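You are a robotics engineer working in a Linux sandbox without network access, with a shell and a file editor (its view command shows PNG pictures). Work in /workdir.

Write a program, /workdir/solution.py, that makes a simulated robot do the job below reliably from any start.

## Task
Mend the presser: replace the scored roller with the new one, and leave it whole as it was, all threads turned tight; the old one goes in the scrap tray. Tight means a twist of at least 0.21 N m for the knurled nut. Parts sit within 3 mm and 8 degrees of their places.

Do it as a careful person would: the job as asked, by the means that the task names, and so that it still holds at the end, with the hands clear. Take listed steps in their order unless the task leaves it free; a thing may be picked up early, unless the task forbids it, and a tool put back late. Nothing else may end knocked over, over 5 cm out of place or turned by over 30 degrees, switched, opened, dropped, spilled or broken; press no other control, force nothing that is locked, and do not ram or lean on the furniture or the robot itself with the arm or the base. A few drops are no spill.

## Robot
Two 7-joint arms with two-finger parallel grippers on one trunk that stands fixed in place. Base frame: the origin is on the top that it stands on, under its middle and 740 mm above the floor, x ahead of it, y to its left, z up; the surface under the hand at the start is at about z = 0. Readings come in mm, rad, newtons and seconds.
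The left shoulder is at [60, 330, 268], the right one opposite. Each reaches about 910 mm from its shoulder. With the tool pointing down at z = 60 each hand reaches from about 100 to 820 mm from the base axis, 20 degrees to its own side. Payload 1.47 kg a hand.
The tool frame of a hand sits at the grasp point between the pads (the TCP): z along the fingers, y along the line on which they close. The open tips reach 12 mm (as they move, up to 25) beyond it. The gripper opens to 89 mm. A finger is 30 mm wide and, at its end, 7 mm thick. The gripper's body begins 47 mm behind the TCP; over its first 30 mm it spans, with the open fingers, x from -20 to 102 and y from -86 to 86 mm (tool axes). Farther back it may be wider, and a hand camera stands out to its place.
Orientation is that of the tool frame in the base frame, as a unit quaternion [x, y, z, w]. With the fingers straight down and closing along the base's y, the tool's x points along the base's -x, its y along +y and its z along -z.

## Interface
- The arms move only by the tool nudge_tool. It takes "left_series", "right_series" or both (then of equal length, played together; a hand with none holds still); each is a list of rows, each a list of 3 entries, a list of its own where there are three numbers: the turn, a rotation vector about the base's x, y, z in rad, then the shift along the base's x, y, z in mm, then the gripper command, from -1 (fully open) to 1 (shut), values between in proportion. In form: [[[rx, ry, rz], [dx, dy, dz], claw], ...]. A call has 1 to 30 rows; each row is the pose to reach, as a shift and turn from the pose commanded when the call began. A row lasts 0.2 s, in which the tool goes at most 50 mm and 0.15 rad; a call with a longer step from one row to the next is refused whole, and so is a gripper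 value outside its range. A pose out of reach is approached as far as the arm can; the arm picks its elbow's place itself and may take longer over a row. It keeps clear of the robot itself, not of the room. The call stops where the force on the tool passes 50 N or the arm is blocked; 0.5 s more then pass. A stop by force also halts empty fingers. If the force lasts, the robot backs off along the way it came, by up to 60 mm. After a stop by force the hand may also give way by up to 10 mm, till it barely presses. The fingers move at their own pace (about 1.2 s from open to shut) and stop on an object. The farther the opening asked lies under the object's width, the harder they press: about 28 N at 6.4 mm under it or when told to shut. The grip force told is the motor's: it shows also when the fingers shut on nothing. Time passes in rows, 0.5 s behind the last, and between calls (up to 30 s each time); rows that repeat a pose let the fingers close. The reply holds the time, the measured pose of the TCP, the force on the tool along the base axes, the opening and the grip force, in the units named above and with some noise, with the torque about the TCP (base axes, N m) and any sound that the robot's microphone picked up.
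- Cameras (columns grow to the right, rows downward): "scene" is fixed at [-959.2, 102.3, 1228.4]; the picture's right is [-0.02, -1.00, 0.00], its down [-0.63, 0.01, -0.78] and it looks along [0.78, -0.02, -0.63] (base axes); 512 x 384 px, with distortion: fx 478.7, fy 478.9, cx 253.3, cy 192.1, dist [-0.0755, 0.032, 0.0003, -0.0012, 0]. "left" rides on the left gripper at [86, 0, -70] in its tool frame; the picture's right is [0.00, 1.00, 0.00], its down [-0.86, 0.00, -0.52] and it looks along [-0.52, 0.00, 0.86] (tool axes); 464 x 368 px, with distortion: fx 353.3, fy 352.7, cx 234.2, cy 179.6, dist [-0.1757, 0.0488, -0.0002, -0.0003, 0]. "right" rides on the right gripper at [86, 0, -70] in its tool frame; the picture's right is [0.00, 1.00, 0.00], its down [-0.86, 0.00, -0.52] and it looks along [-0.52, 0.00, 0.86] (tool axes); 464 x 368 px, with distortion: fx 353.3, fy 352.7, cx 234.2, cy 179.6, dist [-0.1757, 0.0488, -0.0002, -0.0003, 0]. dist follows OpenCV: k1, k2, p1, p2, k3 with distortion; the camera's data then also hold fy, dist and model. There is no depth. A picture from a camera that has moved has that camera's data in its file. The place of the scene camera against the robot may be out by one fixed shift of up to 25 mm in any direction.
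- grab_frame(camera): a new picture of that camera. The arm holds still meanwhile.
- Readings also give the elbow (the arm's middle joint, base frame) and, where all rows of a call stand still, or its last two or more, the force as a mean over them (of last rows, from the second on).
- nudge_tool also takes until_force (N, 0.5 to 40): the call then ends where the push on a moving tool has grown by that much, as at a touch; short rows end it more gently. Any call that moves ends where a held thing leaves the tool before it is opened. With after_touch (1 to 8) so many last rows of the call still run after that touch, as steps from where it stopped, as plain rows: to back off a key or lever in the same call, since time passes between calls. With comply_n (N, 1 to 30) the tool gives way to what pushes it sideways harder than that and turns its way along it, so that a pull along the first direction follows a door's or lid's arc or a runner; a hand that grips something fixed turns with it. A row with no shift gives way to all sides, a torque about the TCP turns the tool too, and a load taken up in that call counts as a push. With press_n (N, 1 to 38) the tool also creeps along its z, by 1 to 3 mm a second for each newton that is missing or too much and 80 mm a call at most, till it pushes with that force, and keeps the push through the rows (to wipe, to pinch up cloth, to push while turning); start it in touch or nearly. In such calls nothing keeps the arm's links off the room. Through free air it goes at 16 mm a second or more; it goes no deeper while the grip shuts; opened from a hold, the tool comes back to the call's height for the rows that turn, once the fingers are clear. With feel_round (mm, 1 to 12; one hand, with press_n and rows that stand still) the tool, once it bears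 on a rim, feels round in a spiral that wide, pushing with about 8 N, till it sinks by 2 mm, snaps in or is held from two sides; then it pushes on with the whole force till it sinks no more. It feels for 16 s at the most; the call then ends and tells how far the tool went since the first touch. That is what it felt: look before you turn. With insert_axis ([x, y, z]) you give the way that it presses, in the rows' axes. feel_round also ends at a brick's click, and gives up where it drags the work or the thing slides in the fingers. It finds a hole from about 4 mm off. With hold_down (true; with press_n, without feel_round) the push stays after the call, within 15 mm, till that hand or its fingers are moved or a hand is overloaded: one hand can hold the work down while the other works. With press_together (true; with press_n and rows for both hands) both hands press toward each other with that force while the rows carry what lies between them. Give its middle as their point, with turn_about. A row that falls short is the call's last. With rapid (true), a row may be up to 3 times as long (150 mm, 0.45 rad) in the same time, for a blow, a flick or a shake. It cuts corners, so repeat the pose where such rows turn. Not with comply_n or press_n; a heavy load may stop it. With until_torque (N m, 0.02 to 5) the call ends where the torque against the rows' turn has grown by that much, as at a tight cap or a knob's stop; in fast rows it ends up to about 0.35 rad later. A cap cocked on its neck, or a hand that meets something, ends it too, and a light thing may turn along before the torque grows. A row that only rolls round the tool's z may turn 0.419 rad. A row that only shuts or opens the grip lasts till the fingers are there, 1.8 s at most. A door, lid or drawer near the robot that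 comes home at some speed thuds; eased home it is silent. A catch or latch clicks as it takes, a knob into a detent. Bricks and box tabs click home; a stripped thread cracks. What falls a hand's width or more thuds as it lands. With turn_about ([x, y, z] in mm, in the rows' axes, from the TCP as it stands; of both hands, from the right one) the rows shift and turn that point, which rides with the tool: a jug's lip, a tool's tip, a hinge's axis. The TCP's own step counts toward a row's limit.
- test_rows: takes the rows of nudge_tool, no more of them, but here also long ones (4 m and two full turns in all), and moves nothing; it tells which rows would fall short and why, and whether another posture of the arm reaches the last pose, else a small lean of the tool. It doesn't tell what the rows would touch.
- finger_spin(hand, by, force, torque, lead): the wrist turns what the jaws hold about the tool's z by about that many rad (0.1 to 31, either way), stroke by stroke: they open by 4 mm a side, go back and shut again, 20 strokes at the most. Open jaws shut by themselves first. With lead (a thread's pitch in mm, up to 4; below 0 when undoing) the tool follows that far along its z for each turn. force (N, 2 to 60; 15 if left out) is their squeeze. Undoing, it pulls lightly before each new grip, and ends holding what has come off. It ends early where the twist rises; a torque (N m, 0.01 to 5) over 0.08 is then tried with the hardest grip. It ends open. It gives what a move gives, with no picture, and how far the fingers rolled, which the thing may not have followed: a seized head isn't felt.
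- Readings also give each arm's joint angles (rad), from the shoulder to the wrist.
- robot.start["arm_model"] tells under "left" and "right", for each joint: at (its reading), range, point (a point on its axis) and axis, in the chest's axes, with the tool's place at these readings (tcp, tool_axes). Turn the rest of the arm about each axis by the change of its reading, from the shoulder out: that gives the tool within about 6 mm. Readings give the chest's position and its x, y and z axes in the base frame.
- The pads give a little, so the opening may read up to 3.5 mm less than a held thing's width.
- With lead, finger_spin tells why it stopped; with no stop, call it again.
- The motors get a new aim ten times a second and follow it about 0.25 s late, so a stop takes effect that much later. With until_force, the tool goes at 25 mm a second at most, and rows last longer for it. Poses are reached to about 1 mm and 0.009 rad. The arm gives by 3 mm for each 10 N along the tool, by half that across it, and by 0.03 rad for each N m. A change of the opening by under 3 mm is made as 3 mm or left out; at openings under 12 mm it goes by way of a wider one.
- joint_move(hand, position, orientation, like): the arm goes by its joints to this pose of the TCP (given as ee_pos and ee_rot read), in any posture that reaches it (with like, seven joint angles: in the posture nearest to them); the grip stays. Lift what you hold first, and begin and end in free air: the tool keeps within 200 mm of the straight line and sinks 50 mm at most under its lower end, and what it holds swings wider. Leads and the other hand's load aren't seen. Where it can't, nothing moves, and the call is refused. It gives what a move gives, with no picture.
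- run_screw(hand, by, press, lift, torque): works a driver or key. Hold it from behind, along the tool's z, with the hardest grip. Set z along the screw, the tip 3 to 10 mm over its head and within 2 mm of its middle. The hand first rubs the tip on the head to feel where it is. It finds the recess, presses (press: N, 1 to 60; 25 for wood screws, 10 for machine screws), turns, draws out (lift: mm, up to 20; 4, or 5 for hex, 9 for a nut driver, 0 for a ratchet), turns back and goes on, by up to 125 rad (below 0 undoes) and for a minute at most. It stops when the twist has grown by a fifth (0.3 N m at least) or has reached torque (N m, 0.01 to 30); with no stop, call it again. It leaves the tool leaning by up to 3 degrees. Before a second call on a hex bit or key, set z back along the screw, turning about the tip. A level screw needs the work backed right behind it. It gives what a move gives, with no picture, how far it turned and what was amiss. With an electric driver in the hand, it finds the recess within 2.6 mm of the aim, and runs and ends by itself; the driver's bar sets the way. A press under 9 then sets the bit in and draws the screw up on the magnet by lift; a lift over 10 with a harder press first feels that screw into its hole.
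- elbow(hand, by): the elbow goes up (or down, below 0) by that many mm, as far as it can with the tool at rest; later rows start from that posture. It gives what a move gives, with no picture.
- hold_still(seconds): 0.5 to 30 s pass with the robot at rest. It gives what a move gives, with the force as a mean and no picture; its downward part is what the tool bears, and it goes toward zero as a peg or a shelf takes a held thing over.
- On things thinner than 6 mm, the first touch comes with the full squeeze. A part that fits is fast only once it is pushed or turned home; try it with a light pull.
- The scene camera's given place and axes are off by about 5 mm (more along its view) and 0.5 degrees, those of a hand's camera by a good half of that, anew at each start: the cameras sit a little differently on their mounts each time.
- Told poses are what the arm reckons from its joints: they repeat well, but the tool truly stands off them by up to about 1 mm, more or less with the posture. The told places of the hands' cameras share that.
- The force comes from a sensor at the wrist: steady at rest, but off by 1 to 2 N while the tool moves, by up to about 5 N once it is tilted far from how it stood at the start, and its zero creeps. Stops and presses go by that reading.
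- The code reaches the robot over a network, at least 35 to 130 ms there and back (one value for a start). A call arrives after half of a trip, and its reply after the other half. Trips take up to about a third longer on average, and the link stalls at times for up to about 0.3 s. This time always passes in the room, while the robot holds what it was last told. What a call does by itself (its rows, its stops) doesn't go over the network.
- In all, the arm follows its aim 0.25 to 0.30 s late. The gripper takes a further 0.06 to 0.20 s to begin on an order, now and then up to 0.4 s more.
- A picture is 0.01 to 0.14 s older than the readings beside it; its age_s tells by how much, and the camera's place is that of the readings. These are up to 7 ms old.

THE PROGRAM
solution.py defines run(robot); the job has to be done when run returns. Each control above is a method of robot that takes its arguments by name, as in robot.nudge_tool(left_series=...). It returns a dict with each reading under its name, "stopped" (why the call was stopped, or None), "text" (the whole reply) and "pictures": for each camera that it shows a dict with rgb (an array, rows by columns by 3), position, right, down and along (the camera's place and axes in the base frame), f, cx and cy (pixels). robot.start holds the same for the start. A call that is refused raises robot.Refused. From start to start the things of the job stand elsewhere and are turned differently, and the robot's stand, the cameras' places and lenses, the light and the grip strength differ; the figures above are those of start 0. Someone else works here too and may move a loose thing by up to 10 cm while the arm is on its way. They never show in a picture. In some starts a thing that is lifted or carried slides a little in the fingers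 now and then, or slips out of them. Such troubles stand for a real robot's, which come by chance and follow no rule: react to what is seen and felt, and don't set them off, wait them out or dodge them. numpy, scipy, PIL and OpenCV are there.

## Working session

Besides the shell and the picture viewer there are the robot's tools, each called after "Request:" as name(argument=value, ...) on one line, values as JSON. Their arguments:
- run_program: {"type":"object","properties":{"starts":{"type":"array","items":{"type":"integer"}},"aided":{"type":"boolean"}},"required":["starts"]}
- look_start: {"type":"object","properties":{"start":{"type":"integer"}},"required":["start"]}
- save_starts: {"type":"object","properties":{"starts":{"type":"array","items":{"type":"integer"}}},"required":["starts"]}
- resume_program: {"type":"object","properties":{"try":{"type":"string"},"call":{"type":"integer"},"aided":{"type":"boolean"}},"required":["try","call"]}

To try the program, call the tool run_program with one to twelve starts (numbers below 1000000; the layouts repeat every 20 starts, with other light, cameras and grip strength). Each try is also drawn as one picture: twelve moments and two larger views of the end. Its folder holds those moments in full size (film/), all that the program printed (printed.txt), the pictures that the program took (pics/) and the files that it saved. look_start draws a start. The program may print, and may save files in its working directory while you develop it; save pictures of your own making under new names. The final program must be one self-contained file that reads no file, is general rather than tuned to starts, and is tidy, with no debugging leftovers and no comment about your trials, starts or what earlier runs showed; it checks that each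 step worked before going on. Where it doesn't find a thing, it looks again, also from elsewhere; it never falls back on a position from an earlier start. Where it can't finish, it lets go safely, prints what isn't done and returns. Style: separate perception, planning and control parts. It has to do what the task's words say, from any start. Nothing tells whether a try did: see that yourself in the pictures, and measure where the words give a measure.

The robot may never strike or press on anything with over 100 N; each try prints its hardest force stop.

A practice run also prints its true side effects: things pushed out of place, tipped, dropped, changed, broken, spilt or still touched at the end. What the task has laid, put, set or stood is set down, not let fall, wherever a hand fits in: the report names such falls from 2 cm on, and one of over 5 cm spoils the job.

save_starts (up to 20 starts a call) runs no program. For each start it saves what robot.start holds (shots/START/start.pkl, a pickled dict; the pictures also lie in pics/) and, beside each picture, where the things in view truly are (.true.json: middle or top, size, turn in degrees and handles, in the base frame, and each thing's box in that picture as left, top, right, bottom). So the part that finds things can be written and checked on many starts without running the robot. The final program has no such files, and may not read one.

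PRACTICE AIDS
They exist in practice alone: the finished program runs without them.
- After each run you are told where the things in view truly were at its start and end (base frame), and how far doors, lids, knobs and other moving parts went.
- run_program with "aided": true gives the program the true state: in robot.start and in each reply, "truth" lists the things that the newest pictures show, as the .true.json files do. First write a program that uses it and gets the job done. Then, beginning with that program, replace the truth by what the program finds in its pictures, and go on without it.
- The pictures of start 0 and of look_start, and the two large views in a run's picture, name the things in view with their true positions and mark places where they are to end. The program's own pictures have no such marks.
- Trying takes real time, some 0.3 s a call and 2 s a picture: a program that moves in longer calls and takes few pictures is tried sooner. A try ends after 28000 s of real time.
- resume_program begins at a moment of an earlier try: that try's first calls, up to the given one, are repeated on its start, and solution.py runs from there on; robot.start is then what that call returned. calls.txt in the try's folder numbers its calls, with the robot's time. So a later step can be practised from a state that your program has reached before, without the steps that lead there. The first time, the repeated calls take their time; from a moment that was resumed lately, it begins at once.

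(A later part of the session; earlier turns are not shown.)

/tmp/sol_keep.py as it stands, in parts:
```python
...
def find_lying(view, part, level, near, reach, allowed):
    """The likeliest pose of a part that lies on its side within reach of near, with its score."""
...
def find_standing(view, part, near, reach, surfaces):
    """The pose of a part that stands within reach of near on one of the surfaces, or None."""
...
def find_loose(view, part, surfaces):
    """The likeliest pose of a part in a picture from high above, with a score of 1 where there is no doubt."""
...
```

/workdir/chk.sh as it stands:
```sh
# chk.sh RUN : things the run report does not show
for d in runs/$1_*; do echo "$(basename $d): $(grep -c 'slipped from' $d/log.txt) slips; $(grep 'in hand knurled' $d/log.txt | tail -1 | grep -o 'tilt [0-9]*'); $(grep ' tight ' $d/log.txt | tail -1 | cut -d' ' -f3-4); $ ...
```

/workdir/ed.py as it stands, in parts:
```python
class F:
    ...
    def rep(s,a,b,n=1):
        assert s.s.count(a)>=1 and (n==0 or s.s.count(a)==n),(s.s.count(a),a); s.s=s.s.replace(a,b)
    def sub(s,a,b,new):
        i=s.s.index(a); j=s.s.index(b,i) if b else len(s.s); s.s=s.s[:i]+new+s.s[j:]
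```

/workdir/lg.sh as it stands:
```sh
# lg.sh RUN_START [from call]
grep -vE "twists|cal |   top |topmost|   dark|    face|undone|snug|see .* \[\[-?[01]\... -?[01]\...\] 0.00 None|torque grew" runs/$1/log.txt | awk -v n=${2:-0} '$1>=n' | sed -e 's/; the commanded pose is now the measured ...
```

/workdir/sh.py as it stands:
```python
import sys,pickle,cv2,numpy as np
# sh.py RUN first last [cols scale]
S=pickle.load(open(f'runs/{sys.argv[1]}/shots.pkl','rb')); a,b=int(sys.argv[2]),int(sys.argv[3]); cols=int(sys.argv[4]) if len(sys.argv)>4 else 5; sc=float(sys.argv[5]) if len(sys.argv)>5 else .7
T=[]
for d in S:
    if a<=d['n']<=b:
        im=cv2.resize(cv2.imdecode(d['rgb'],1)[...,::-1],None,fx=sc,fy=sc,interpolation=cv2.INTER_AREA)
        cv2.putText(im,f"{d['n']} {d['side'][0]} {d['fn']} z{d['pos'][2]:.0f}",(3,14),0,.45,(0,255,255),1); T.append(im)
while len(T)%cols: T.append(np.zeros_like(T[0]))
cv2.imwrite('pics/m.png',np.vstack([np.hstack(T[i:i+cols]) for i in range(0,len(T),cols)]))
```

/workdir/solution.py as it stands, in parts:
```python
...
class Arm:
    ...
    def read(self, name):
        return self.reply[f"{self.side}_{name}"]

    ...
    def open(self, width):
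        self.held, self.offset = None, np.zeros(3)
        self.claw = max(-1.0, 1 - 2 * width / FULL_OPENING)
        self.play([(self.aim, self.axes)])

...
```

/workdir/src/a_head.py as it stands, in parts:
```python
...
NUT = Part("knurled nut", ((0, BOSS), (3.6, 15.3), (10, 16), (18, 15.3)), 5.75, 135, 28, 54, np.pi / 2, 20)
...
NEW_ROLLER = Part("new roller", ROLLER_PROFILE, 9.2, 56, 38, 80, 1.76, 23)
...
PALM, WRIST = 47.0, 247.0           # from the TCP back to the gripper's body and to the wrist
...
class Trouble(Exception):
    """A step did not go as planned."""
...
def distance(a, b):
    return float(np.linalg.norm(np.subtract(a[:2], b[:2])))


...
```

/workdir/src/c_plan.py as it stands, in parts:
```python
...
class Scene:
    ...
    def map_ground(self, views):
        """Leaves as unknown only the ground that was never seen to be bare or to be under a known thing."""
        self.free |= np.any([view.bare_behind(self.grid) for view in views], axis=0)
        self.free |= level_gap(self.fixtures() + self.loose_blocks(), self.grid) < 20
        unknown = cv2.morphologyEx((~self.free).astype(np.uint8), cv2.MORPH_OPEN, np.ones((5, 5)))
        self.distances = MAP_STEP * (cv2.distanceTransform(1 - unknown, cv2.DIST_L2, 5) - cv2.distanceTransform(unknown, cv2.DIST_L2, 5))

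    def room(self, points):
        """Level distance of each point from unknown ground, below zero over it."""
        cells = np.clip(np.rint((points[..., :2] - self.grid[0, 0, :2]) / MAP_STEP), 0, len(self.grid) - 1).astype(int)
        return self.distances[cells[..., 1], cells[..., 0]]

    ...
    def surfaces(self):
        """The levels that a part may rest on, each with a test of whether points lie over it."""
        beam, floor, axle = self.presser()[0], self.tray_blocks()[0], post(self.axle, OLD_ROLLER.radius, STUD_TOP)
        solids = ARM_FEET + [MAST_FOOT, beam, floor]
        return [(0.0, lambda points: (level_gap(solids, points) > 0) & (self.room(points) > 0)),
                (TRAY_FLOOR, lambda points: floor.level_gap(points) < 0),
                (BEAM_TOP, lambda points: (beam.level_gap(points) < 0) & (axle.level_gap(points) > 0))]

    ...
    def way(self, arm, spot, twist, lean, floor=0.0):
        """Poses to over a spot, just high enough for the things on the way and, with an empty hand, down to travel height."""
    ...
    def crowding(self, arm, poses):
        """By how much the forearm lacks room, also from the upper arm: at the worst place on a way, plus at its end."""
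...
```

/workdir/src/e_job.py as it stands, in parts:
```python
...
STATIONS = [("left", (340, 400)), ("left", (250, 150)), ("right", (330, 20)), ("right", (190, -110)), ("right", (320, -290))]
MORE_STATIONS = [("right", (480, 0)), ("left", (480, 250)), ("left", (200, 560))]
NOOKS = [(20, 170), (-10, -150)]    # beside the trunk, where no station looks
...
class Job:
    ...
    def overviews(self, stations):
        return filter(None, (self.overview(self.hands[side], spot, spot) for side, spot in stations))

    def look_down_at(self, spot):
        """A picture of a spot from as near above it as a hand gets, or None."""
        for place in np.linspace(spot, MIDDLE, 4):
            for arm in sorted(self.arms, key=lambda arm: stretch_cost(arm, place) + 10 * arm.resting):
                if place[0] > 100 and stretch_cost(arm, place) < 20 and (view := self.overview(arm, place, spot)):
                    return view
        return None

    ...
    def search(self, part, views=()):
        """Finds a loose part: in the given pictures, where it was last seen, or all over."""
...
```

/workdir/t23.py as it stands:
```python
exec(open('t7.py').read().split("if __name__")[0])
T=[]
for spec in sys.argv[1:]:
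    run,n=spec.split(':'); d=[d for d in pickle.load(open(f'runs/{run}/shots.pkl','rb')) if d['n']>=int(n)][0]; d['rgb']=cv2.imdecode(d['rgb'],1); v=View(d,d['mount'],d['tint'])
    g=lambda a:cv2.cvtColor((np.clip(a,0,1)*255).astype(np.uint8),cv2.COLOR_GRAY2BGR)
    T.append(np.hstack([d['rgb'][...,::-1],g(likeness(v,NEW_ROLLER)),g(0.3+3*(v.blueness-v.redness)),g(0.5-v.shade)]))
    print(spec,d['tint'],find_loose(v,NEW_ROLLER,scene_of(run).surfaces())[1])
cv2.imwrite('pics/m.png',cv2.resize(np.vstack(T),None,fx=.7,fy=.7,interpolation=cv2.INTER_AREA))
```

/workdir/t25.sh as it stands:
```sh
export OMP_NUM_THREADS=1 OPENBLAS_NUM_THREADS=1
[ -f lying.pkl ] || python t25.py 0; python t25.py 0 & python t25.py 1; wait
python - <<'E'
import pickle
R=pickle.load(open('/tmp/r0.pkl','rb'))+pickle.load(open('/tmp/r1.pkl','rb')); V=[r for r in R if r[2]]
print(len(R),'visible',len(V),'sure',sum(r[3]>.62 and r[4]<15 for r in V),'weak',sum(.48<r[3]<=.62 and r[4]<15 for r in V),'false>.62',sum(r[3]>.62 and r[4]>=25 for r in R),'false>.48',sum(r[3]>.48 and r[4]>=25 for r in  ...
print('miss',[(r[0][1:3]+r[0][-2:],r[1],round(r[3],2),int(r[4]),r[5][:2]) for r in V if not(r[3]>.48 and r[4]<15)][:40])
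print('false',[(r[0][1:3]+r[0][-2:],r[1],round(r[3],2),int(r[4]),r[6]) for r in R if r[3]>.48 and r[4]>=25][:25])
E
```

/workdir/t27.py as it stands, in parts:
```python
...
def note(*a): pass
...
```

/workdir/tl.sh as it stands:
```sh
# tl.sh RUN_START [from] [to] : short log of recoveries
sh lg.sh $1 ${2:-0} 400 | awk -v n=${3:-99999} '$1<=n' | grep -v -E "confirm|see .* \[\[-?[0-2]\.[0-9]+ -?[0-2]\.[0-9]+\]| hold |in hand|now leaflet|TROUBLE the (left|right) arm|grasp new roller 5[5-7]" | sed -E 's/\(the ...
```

```bash
cd /workdir; sh chk.sh 045 | grep leant; sh lg.sh 045_start156 0 400 | grep -v "> elbow" | cut -c1-130 | grep -A32 "STEP fitting" | head -40; sh lg.sh 045_start156 0 12 | cut -c1-130; grep " face new" runs/045_start156/log.txt | head -30 | cut -c1-80; echo; sh tl.sh 045_start141 220 | grep -v " face \| top \|> elbow" | head -40
```

```text
233 393s STEP fitting the new roller
237 397s stance new roller left 2.10 -0.30 100 125.96 0.00 [700.12 239.16] 16
238 398s   gently 22 28
243 431s     confirm 0.41 0.85
243 431s see new roller [[0.00 0.00] 0.00 -2.40 False]
247 436s     confirm 0.43 1.00
247 436s see new roller [[0.00 0.00] 0.00 -2.40 False]
251 441s     confirm 0.42 1.00
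251 441s see new roller [[0.00 0.00] 0.00 -2.40 False]
253 444s   touched [700.20 239.60 40.80] [700.12 239.16 31.00]
261 452s search new roller 0.50 [[706.96 238.11] 0.00 -2.56]
265 459s closer new roller 0.50 [[706.61 237.79] 0.00 -2.56]
269 467s search new roller 0.50 [[590.38 543.43] 0.00 -0.97]
273 474s closer new roller 0.61 [[701.94 243.80] 0.00 -2.46]
277 482s search new roller 0.56 [[107.66 -122.61] 0.00 0.65]
281 489s closer new roller 0.51 [[445.94 -30.86] 0.00 -1.01]
286 500s search new roller 0.45 [[457.40 -10.90] 0.00 0.94]
290 508s search new roller 0.57 [[108.38 -122.79] 0.00 0.89]
294 516s search new roller 0.54 [[560.37 -117.35] 0.00 0.58]
298 524s closer new roller 0.54 [[714.07 227.91] 0.00 1.02]
302 532s search new roller 0.41 [[158.21 365.36] 0.00 1.30]
306 542s search new roller 0.54 [[102.88 -126.95] 0.00 0.36]
311 553s closer new roller 0.52 [[450.24 -35.64] 0.00 -0.92]
316 564s search new roller 0.59 [[657.80 181.40] 0.00 -2.59]
321 575s closer new roller 0.48 [[708.99 233.57] 0.00 -2.62]
325 584s search new roller 0.49 [[707.23 240.84] 0.00 0.91]
329 592s closer new roller 0.50 [[707.42 237.83] 0.00 -2.56]
333 600s search new roller 0.45 [[90.73 367.16] 0.00 -0.86]
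334 600s stance new roller left 2.38 -0.45 80 126.89 23.95 [701.94 243.80] 16
335 606s   gently 24 29
342 642s   elbow left [-0.57 0.62 0.71 1.80 -0.08 0.56 2.30] [-0.26 0.52 0.35 1.79 0.30 0.58 2.05] [0.33 -0.06 0.20]
344 643s     confirm 0.35 1.00
344 643s see new roller [[0.00 0.00] 0.00 -2.46 False]
0 0s STEP fi
25 27s searc
30 38s close
103 108s STE
103 108s   c
105 111s   >
105 111s   e
166 284s par
167 284s way
170 289s   !
170 289s   >
170 289s TRO
182 308s sea
182 308s STE
192 324s par
193 324s way
197 335s dow
203 343s STE
209 350s sta
215 360s   >
215 360s   e
221 375s way
225 384s dow
229 389s sta
233 393s STE
237 397s sta
238 398s   g
243 431s    
243 431s see
247 436s    
247 436s see
251 441s    
251 441s see
253 444s   t
261 452s sea
265 459s clo
269 467s sea
273 474s clo
277 482s sea
281 489s clo
286 500s sea
290 508s sea
294 516s sea
298 524s clo
302 532s sea
306 542s sea
311 553s clo
316 564s sea
321 575s clo
325 584s sea
329 592s clo
333 600s sea
334 600s sta
335 606s   g
342 642s   >
342 642s   e
344 643s    
344 643s see
348 646s    
348 646s see
352 651s    
352 651s see
354 654s   t
362 663s sea
366 670s clo
370 679s sea
374 687s clo
375 687s sta
376 693s   g
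382 713s    
382 713s see
388 719s sea
392 727s sea
396 736s clo
397 736s sta
398 743s   g
402 761s    
402 761s see
408 768s sea
412 776s sea
416 784s clo
420 792s sea
424 800s clo
429 812s sea
433 819s sea
437 827s sea
441 835s clo
445 844s sea
449 853s sea
454 864s clo
459 875s sea
464 885s clo
468 893s sea
472 901s clo
476 909s sea
481 920s clo
483 927s sta
484 929s   g
489 938s    
489 938s see
495 946s sea
499 953s clo
503 961s sea
507 969s clo
511 977s sea
515 984s clo
520 995s sea
524 1002s se
528 1009s se
532 1016s cl
536 1025s se
540 1033s se
545 1044s cl
550 1055s se
555 1065s cl
559 1073s se
563 1082s cl
567 1090s se
572 1100s cl
572 1100s TR
583 1122s se
587 1129s cl
591 1137s se
595 1145s cl
599 1153s se
603 1161s cl
608 1172s se
612 1180s se
616 1187s se
620 1196s cl
624 1205s se
628 1214s se
633 1225s cl
638 1236s se
643 1245s cl
647 1253s se
651 1260s cl
655 1269s se
656 1269s st
657 1274s   
662 1301s   
662 1301s   
665 1304s   
665 1304s se
673 1311s se
677 1317s cl
681 1325s se
685 1333s cl
689 1340s se
693 1348s cl
698 1358s se
702 1366s se
706 1373s se
710 1380s cl
714 1388s se
718 1397s se
723 1408s cl
728 1419s se
733 1428s cl
737 1436s se
741 1444s cl
745 1452s se
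750 1462s cl
750 1462s TR
761 1482s se
765 1490s se
769 1498s cl
773 1506s se
777 1514s cl
782 1525s se
786 1532s se
790 1540s se
794 1547s cl
798 1556s se
802 1565s se
807 1576s cl
812 1587s se
817 1598s cl
821 1606s se
825 1613s cl
829 1620s se
830 1620s st
831 1626s   
835 1644s   
835 1644s se
842 1652s se
846 1659s cl
850 1666s se
854 1674s cl
858 1682s se
862 1689s cl
867 1699s se
871 1707s se
875 1714s se
879 1722s cl
883 1730s se
887 1739s se
892 1750s cl
897 1761s se
902 1771s cl
906 1779s se
910 1786s cl
914 1794s se
919 1804s cl
919 1804s TR
930 1826s se
934 1833s se
938 1840s cl
942 1848s se
946 1856s cl
951 1867s se
955 1874s se
959 1881s se
963 1890s cl
967 1899s se
971 1908s se
976 1920s cl
981 1930s se
986 1941s cl
990 1948s se
994 1957s cl
998 1965s se
1003 1975s c
1005 1982s s
1006 1983s  
1011 1999s  
1011 1999s s
1018 2006s s
1022 2013s c
1026 2021s s
1030 2028s c
1031 2028s s
1032 2034s  
1038 2054s  
1038 2054s s
1040 2057s  
1045 2064s s
1049 2071s s
1053 2080s c
1057 2088s s
1061 2096s c
1066 2107s s
1070 2114s s
1074 2122s s
1078 2130s c
1082 2138s s
1086 2148s s
1091 2159s c
1096 2170s s
1101 2180s c
1105 2188s s
1109 2197s c
1113 2205s s
1118 2216s c
1118 2216s T
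1129 2239s s
1133 2246s s
1137 2254s c
1141 2263s s
1145 2271s c
1150 2283s s
1154 2290s s
1158 2298s s
1162 2305s c
1166 2314s s
1170 2323s s
1175 2334s c
1180 2345s s
1185 2355s c
1189 2362s s
1193 2370s c
1197 2378s s
1202 2388s c
1202 2388s T
1213 2410s s
1217 2418s s
1221 2426s c
1225 2434s s
1229 2442s c
1234 2454s s
1238 2461s s
1242 2468s s
1246 2475s c
1250 2483s s
1254 2492s s
1259 2504s c
1264 2515s s
1269 2525s c
1273 2532s s
1277 2540s c
1281 2548s s
1286 2558s c
1286 2558s T
25 27s     face new roller [653.00 220.50] 0.00 0.07 False
25 27s     face new roller [605.00 165.50] 0.00 0.08 True
30 38s     face new roller [724.90 289.70] 0.00 0.04 False
30 38s     face new roller [649.90 479.70] 0.00 0.06 True
261 452s     face new roller [673.18 136.72] 0.00 0.41 False
261 452s     face new roller [679.18 189.72] 0.00 0.31 True
265 459s     face new roller [672.79 136.56] 0.00 0.40 False
265 459s     face new roller [679.79 189.56] 0.00 0.32 True
269 467s     face new roller [652.65 221.97] 0.00 0.07 False
269 467s     face new roller [603.65 166.97] 0.00 0.08 True
273 474s     face new roller [720.12 293.42] 0.00 0.04 False
273 474s     face new roller [725.12 287.42] 0.00 0.06 True
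277 482s     face new roller [332.06 27.92] 0.00 0.14 False
277 482s     face new roller [221.06 -28.08] 50.00 0.11 True
281 489s     face new roller [97.10 -128.37] 0.00 0.45 False
281 489s     face new roller [97.10 -129.37] 0.00 0.36 True
286 500s     face new roller [341.96 18.13] 0.00 0.31 False
286 500s     face new roller [551.96 -172.87] 0.00 0.17 True
290 508s     face new roller [97.26 -125.94] 0.00 0.37 False
290 508s     face new roller [437.26 -20.94] 0.00 0.21 True
294 516s     face new roller [342.82 -22.35] 0.00 0.25 False
294 516s     face new roller [346.82 -108.35] 0.00 0.27 True
298 524s     face new roller [723.87 181.22] 0.00 0.12 False
298 524s     face new roller [655.87 123.22] 0.00 0.09 True
302 532s     face new roller [-224.67 93.62] 0.00 0.12 False
302 532s     face new roller [-231.67 108.62] 0.00 0.19 True
306 542s     face new roller [97.06 -126.64] 0.00 0.33 False
306 542s     face new roller [267.06 -96.64] 50.00 0.20 True
311 553s     face new roller [97.43 -125.90] 0.00 0.44 False
311 553s     face new roller [97.43 -131.90] 0.00 0.39 True

221 360s   elbow left [0.24 -0.65 0.80 2.41 0.47 1.25 -0.07] [0.62 -0.50 0.50 2.43 0.25 1.17 0.13] [-0.22 -0.01 0.12]
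227 375s way scored roller [188 9.93 229] [307 215] [243 249 249 249 249 249 249 249 249 219]
227 375s   gently 8 10
233 393s down scored roller True -0.30
239 401s stance scored roller right 0.79 0.00 0.00 12 0.00 [307 215] 16
243 410s STEP fitting the NR
350 419s stance NR right 0.26 -0.45 0.00 64 22 [119 -170] 16
351 430s   crowded right [119 -170 42] 0.26 -0.45
369 457s way NR [116 -169 58] [285 -164] [85 112 147 147 171 206 241 276 276]
369 457s   gently 1 9
372 461s park NR [368 -230] 0.00 -0.45 48 0.00
373 461s way NR [285 -164 276] [368 -230] [276 276 276 276 276 276]
373 461s   gently 5 6
374 465s   ! width 56 -> 22 NR [349 -209 276]
374 465s   > right row 5 (right hand): the held thing left the tool [heard: thud] [349 -209 276] 22 
374 465s TROUBLE the NR slipped from the hand
377 472s   gently 10 12
386 490s search NR 0.51 [[441 -81] 0.00 -2.20]
391 498s search NR 0.57 [[592 277] 0.00 0.89]
395 506s closer NR 0.44 [[525 201] 0.00 0.96]
399 514s search NR 0.54 [[84 291] 0.00 -2.63]
404 524s closer NR 0.43 [[256 641] 0.00 -0.71]
408 532s search NR 0.62 [[472 -163] 0.00 0.46]
412 540s closer NR 0.55 [[430 -73] 0.00 2.51]
416 548s search NR 0.88 [[379 -356] 0.00 -0.61]
420 556s closer NR 0.82 [[376 -355] 0.00 -0.59]
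421 556s stance NR right 2.61 0.00 0.00 -5.72 14 [376 -355] 16
422 562s   gently 19 23
424 566s TROUBLE the right hand met something on its way
426 571s   gently 11 17
433 588s stance NR right 2.58 0.00 30 8.08 8.15 [376 -355] 16
434 590s   gently 8 17
442 607s   touched [372 -337 234] [373 -339 28]
448 614s search NR 0.82 [[376 -355] 0.00 -0.60]
449 614s stance NR right 2.10 0.00 55 47 6.08 [376 -355] 16
450 620s   gently 16 20
452 624s TROUBLE the right hand met something on its way
454 629s   gently 12 17
461 647s stance NR right 2.60 0.00 0.00 64 8.71 [376 -355] 16
462 649s   gently 9 17
```

```bash
cd /workdir && python sh.py 045_start156 0 31 3 1.0; cp pics/m.png pics/m1.png; python t23.py 045_start156:281 045_start156:290 045_start156:30; head -12 runs/045_start156/log.txt | cut -c1-100
```

```text
045_start156:281 [ 0.04209042 -0.23046803] 1.0
045_start156:290 [ 0.05132389 -0.26154947] 1.0
045_start156:30 [ 0.04209042 -0.23046803] 0.6980794847011565
0 0s STEP finding the presser, the tray and the new roller
25 27s     face new roller [653.00 220.50] 0.00 0.07 False
25 27s     face new roller [605.00 165.50] 0.00 0.08 True
25 27s search new roller 0.53 [[588.05 540.93] 0.00 -0.97]
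30 38s     face new roller [724.90 289.70] 0.00 0.04 False
30 38s     face new roller [649.90 479.70] 0.00 0.06 True
30 38s closer new roller 0.70 [[700.12 239.16] 0.00 -2.40]
44 45s twists left [-1.40 2.10]
57 45s twists right [-2.10 1.40]
79 76s cal left 7 [188.17 10.03] [-2.70 2.58 -5.31] [-0.02 0.31 0.09]
103 108s cal right 7 [188.83 10.10] [-0.06 3.92 1.25] [0.21 0.04 0.02]
103 108s STEP taking off the nut
```

View /workdir/pics/m1.png

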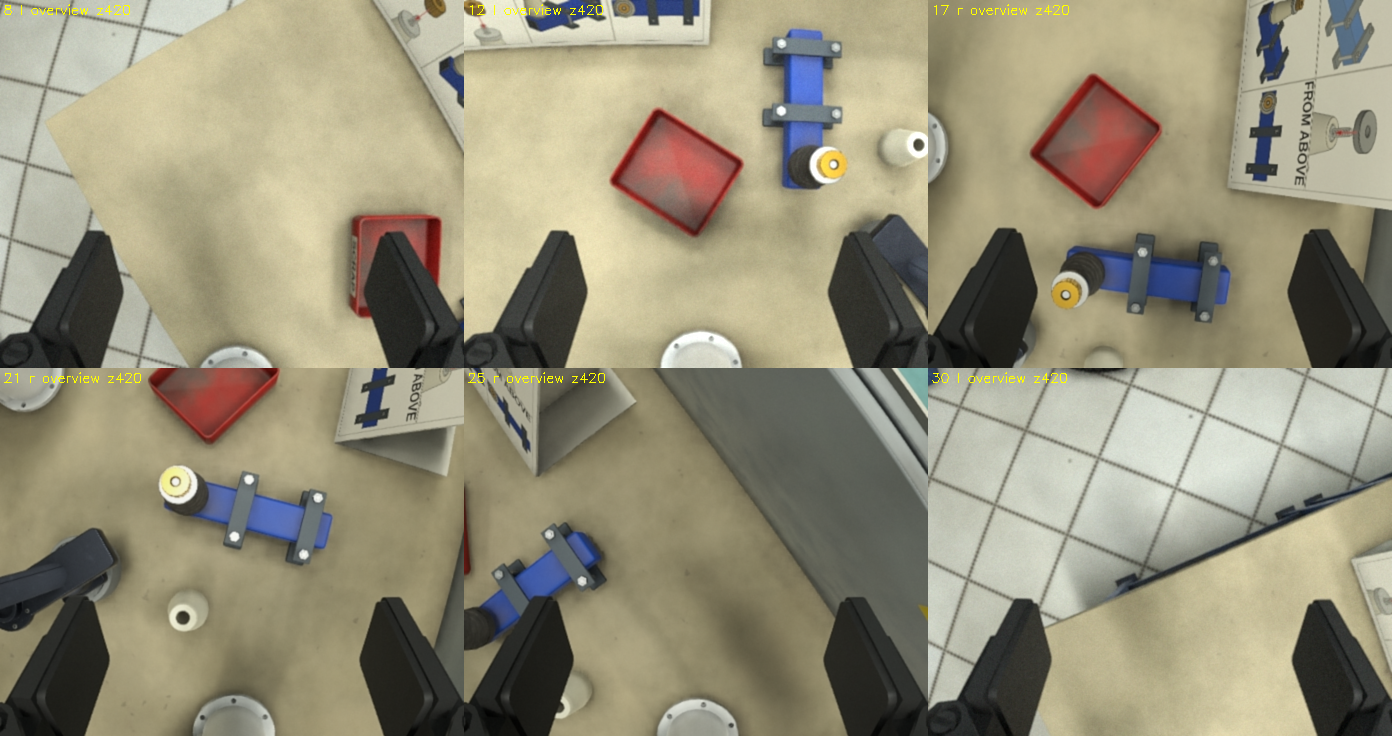

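View /workdir/pics/m.png

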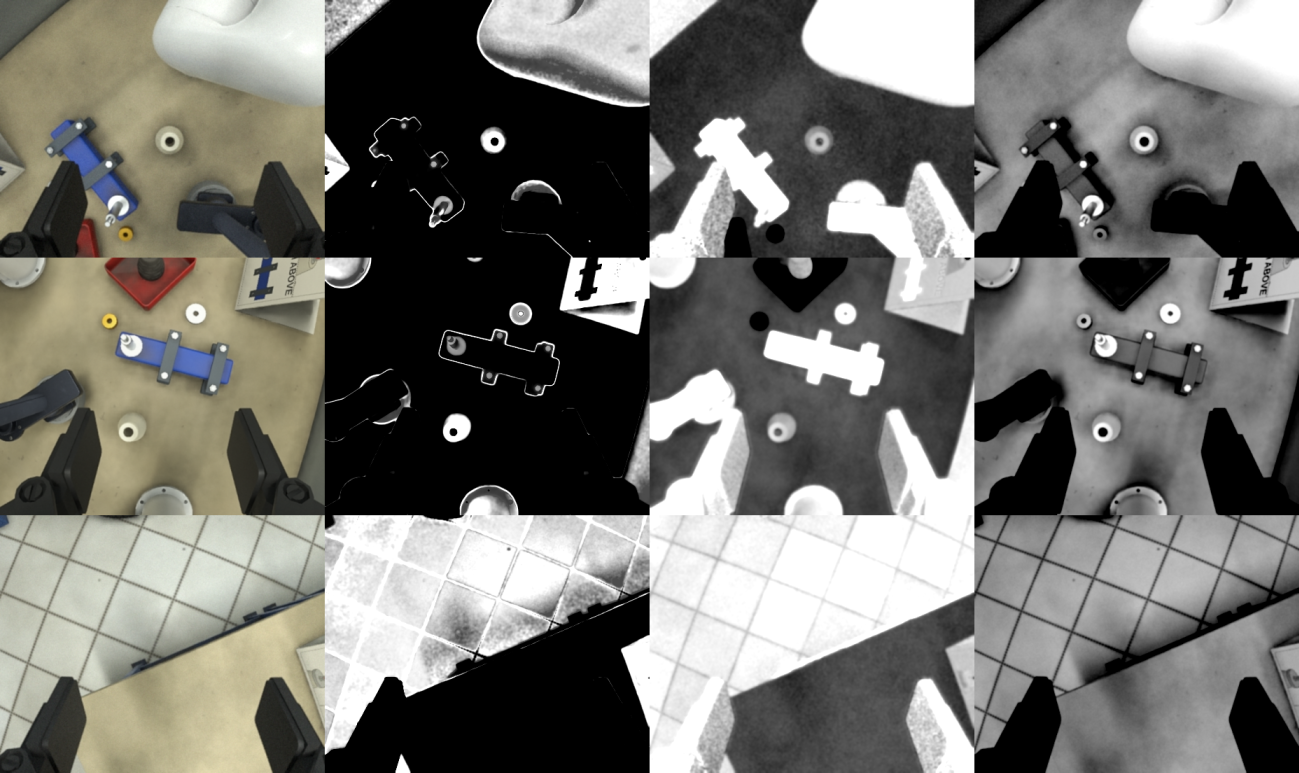

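```bash
cd /workdir && cat > /tmp/x.py <<'EOF'
from ed import F
with F('e_job') as f:
    f.rep('''        self.search(NEW_ROLLER, views)
''','''        if pose := next(filter(None, (find_standing(view, NEW_ROLLER, view.position, 400, scene.surfaces()) for view in views)), None):
            scene.loose[NEW_ROLLER] = pose
        else:
            self.search(NEW_ROLLER)
        scene.map_ground(views)
''')
    f.sub('    def search(self, part','    def topmost','''    def search(self, part):
        """Finds a loose part, where it was last seen or all over; one that lies far aside must show in a second picture too."""
        scene, best, best_score = self.scene, None, 0.48 if part is NUT else 0.58
        last = [scene.last_seen[part]] if part in scene.last_seen else []
        for view in filter(None, chain(map(self.look_down_at, last), self.overviews(STATIONS),
                                       map(self.look_down_at, NOOKS), self.overviews(MORE_STATIONS))):
            pose, score = find_loose(view, part, view.position, 400, scene.surfaces())
            note("search", part.name, score, pose and (pose.spot, pose.level, pose.yaw))
            if score > 0.42 and pose.lying and distance(pose.spot, view.position) > 130:
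                view = self.look_down_at(pose.spot) or view
                pose, score = find_loose(view, part, pose.spot, 80, scene.surfaces())
                note("closer", part.name, score, pose and (pose.spot, pose.level, pose.yaw))
            if score > best_score:
                best, best_score = (pose, view), score
            if score > 0.66:
                break
        if not best:
            raise Trouble(f"the {part.name} was not found")
        scene.loose[part], view = best
        scene.map_ground([view])

''')
    f.rep('''        if not arm.held and scene.crowding(arm, scene.way(arm, spot, twist, lean)) > 30:''','''        if not arm.held and (scene.room(spot) < 90 or scene.crowding(arm, scene.way(arm, spot, twist, lean)) > 30):''')
    f.rep("if distance(arm.aim, arm.base) < 200 and abs(arm.lean) > 0.1:","if arm.load_fallen and distance(arm.aim, arm.base) < 200:")
with F('b_see') as f:
    f.sub('def find_loose(','def other_way_round','''def find_loose(view, part, near, reach, surfaces):
    """The likeliest pose of a part within reach of near, seen from high above, with a score of 1 where there is no doubt."""
    pose = find_standing(view, part, near, reach, surfaces)
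    if pose or not part.slant:
        return pose, float(pose is not None)
    return max((find_lying(view, part, level, near, reach, allowed) for level, allowed in surfaces), key=lambda found: found[1])


''')
    f.rep("cv2.INTER_LINEAR).mean(1)","cv2.INTER_LINEAR, borderMode=cv2.BORDER_REPLICATE).mean(1)")
with F('c_plan') as f:
    f.rep("rings = [(48, z) for z in np.arange(110, WRIST + 60, 32)]","rings = [(48, 110)] + [(64, z) for z in np.arange(142, WRIST + 60, 32)]")
EOF
PYTHONPATH=. python /tmp/x.py; sh t25.sh | sed 's/np.float[0-9]*//g'; sed -i 's/(self.room(points) > 0))/(self.room(points) > -35))/' src/c_plan.py;  sh t25.sh | sed 's/np.float[0-9]*//g'
```

```text
0.5285837179006532
0.5150338850523296
200 visible 148 sure 140 weak 4 false>.62 0 false>.48 15
miss [('3874', 668, (0.37), 228, [83, -236]), ('3773', 367, (0.23), 263, [-182, -145]), ('3779', 488, (0.52), 274, [126, 247]), ('3863', 410, (0.27), 289, [-90, -112])]
false [('3467', 437, (0.54), 650, [463.0, -9.0]), ('3473', 391, (0.49), 604, [594.0, 122.0]), ('3477', 290, (0.58), 777, [513.0, 73.0]), ('3674', 681, (0.57), 529, [555.0, -150.0]), ('3861', 450, (0.56), 660, [592.0, 278.0]), ('3874', 489, (0.49), 447, [456.0, 27.0]), ('3874', 641, (0.48), 454, [456.0, 24.0]), ('3874', 859, (0.49), 632, [456.0, 26.0]), ('3874', 868, (0.53), 638, [518.0, -81.0]), ('3874', 1076, (0.52), 887, [665.0, 174.0]), ('3673', 1070, (0.52), 136, [583.0, 122.0]), ('3779', 488, (0.52), 274, [400.0, 233.0]), ('3863', 376, (0.52), 539, [432.0, 22.0]), ('3863', 815, (0.5), 820, [653.0, 235.0]), ('3873', 318, (0.52), 2131, [582.0, 121.0])]
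0.5225721930348596
0.5064547145575807
200 visible 148 sure 141 weak 4 false>.62 0 false>.48 18
miss [('3874', 668, (0.36), 227, [83, -236]), ('3773', 367, (0.23), 263, [-182, -145]), ('3779', 488, (0.52), 274, [126, 247])]
false [('3467', 437, (0.54), 650, [463.0, -10.0]), ('3473', 391, (0.49), 604, [594.0, 122.0]), ('3477', 290, (0.58), 777, [513.0, 73.0]), ('3674', 681, (0.57), 529, [555.0, -150.0]), ('3861', 450, (0.56), 660, [592.0, 278.0]), ('3861', 487, (0.49), 585, [545.0, 212.0]), ('3874', 489, (0.49), 447, [456.0, 26.0]), ('3874', 641, (0.48), 454, [456.0, 24.0]), ('3874', 859, (0.49), 632, [456.0, 26.0]), ('3874', 868, (0.53), 638, [518.0, -81.0]), ('3874', 1076, (0.52), 888, [665.0, 174.0]), ('3874', 1169, (0.5), 971, [725.0, 234.0]), ('3874', 1458, (0.49), 969, [726.0, 230.0]), ('3673', 1070, (0.52), 136, [583.0, 122.0]), ('3779', 488, (0.52), 274, [400.0, 232.0]), ('3863', 376, (0.52), 539, [432.0, 22.0]), ('3863', 815, (0.5), 820, [653.0, 235.0]), ('3873', 318, (0.52), 2131, [582.0, 121.0])]
```

```bash
cd /workdir && sh build.sh && wc -l src/*.py solution.py && python -c "import ast;ast.parse(open('solution.py').read())" && cat build.sh
```

```text
   205 src/a_head.py
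   358 src/b_see.py
   280 src/c_plan.py
   352 src/d_arm.py
   618 src/e_job.py
    50 src/z_dev.py
  1863 solution.py
  3726 total
cd /workdir
if [ "$1" = final ]; then cat src/[a-e]_*.py | grep -vE '^\s*note\(' > solution.py
elif [ -n "$1" ]; then cat src/[a-e]_*.py stage/$1.py src/z_dev.py > solution.py
else cat src/[a-e]_*.py src/z_dev.py > solution.py; fi
python -c "import ast;ast.parse(open('solution.py').read())"
```

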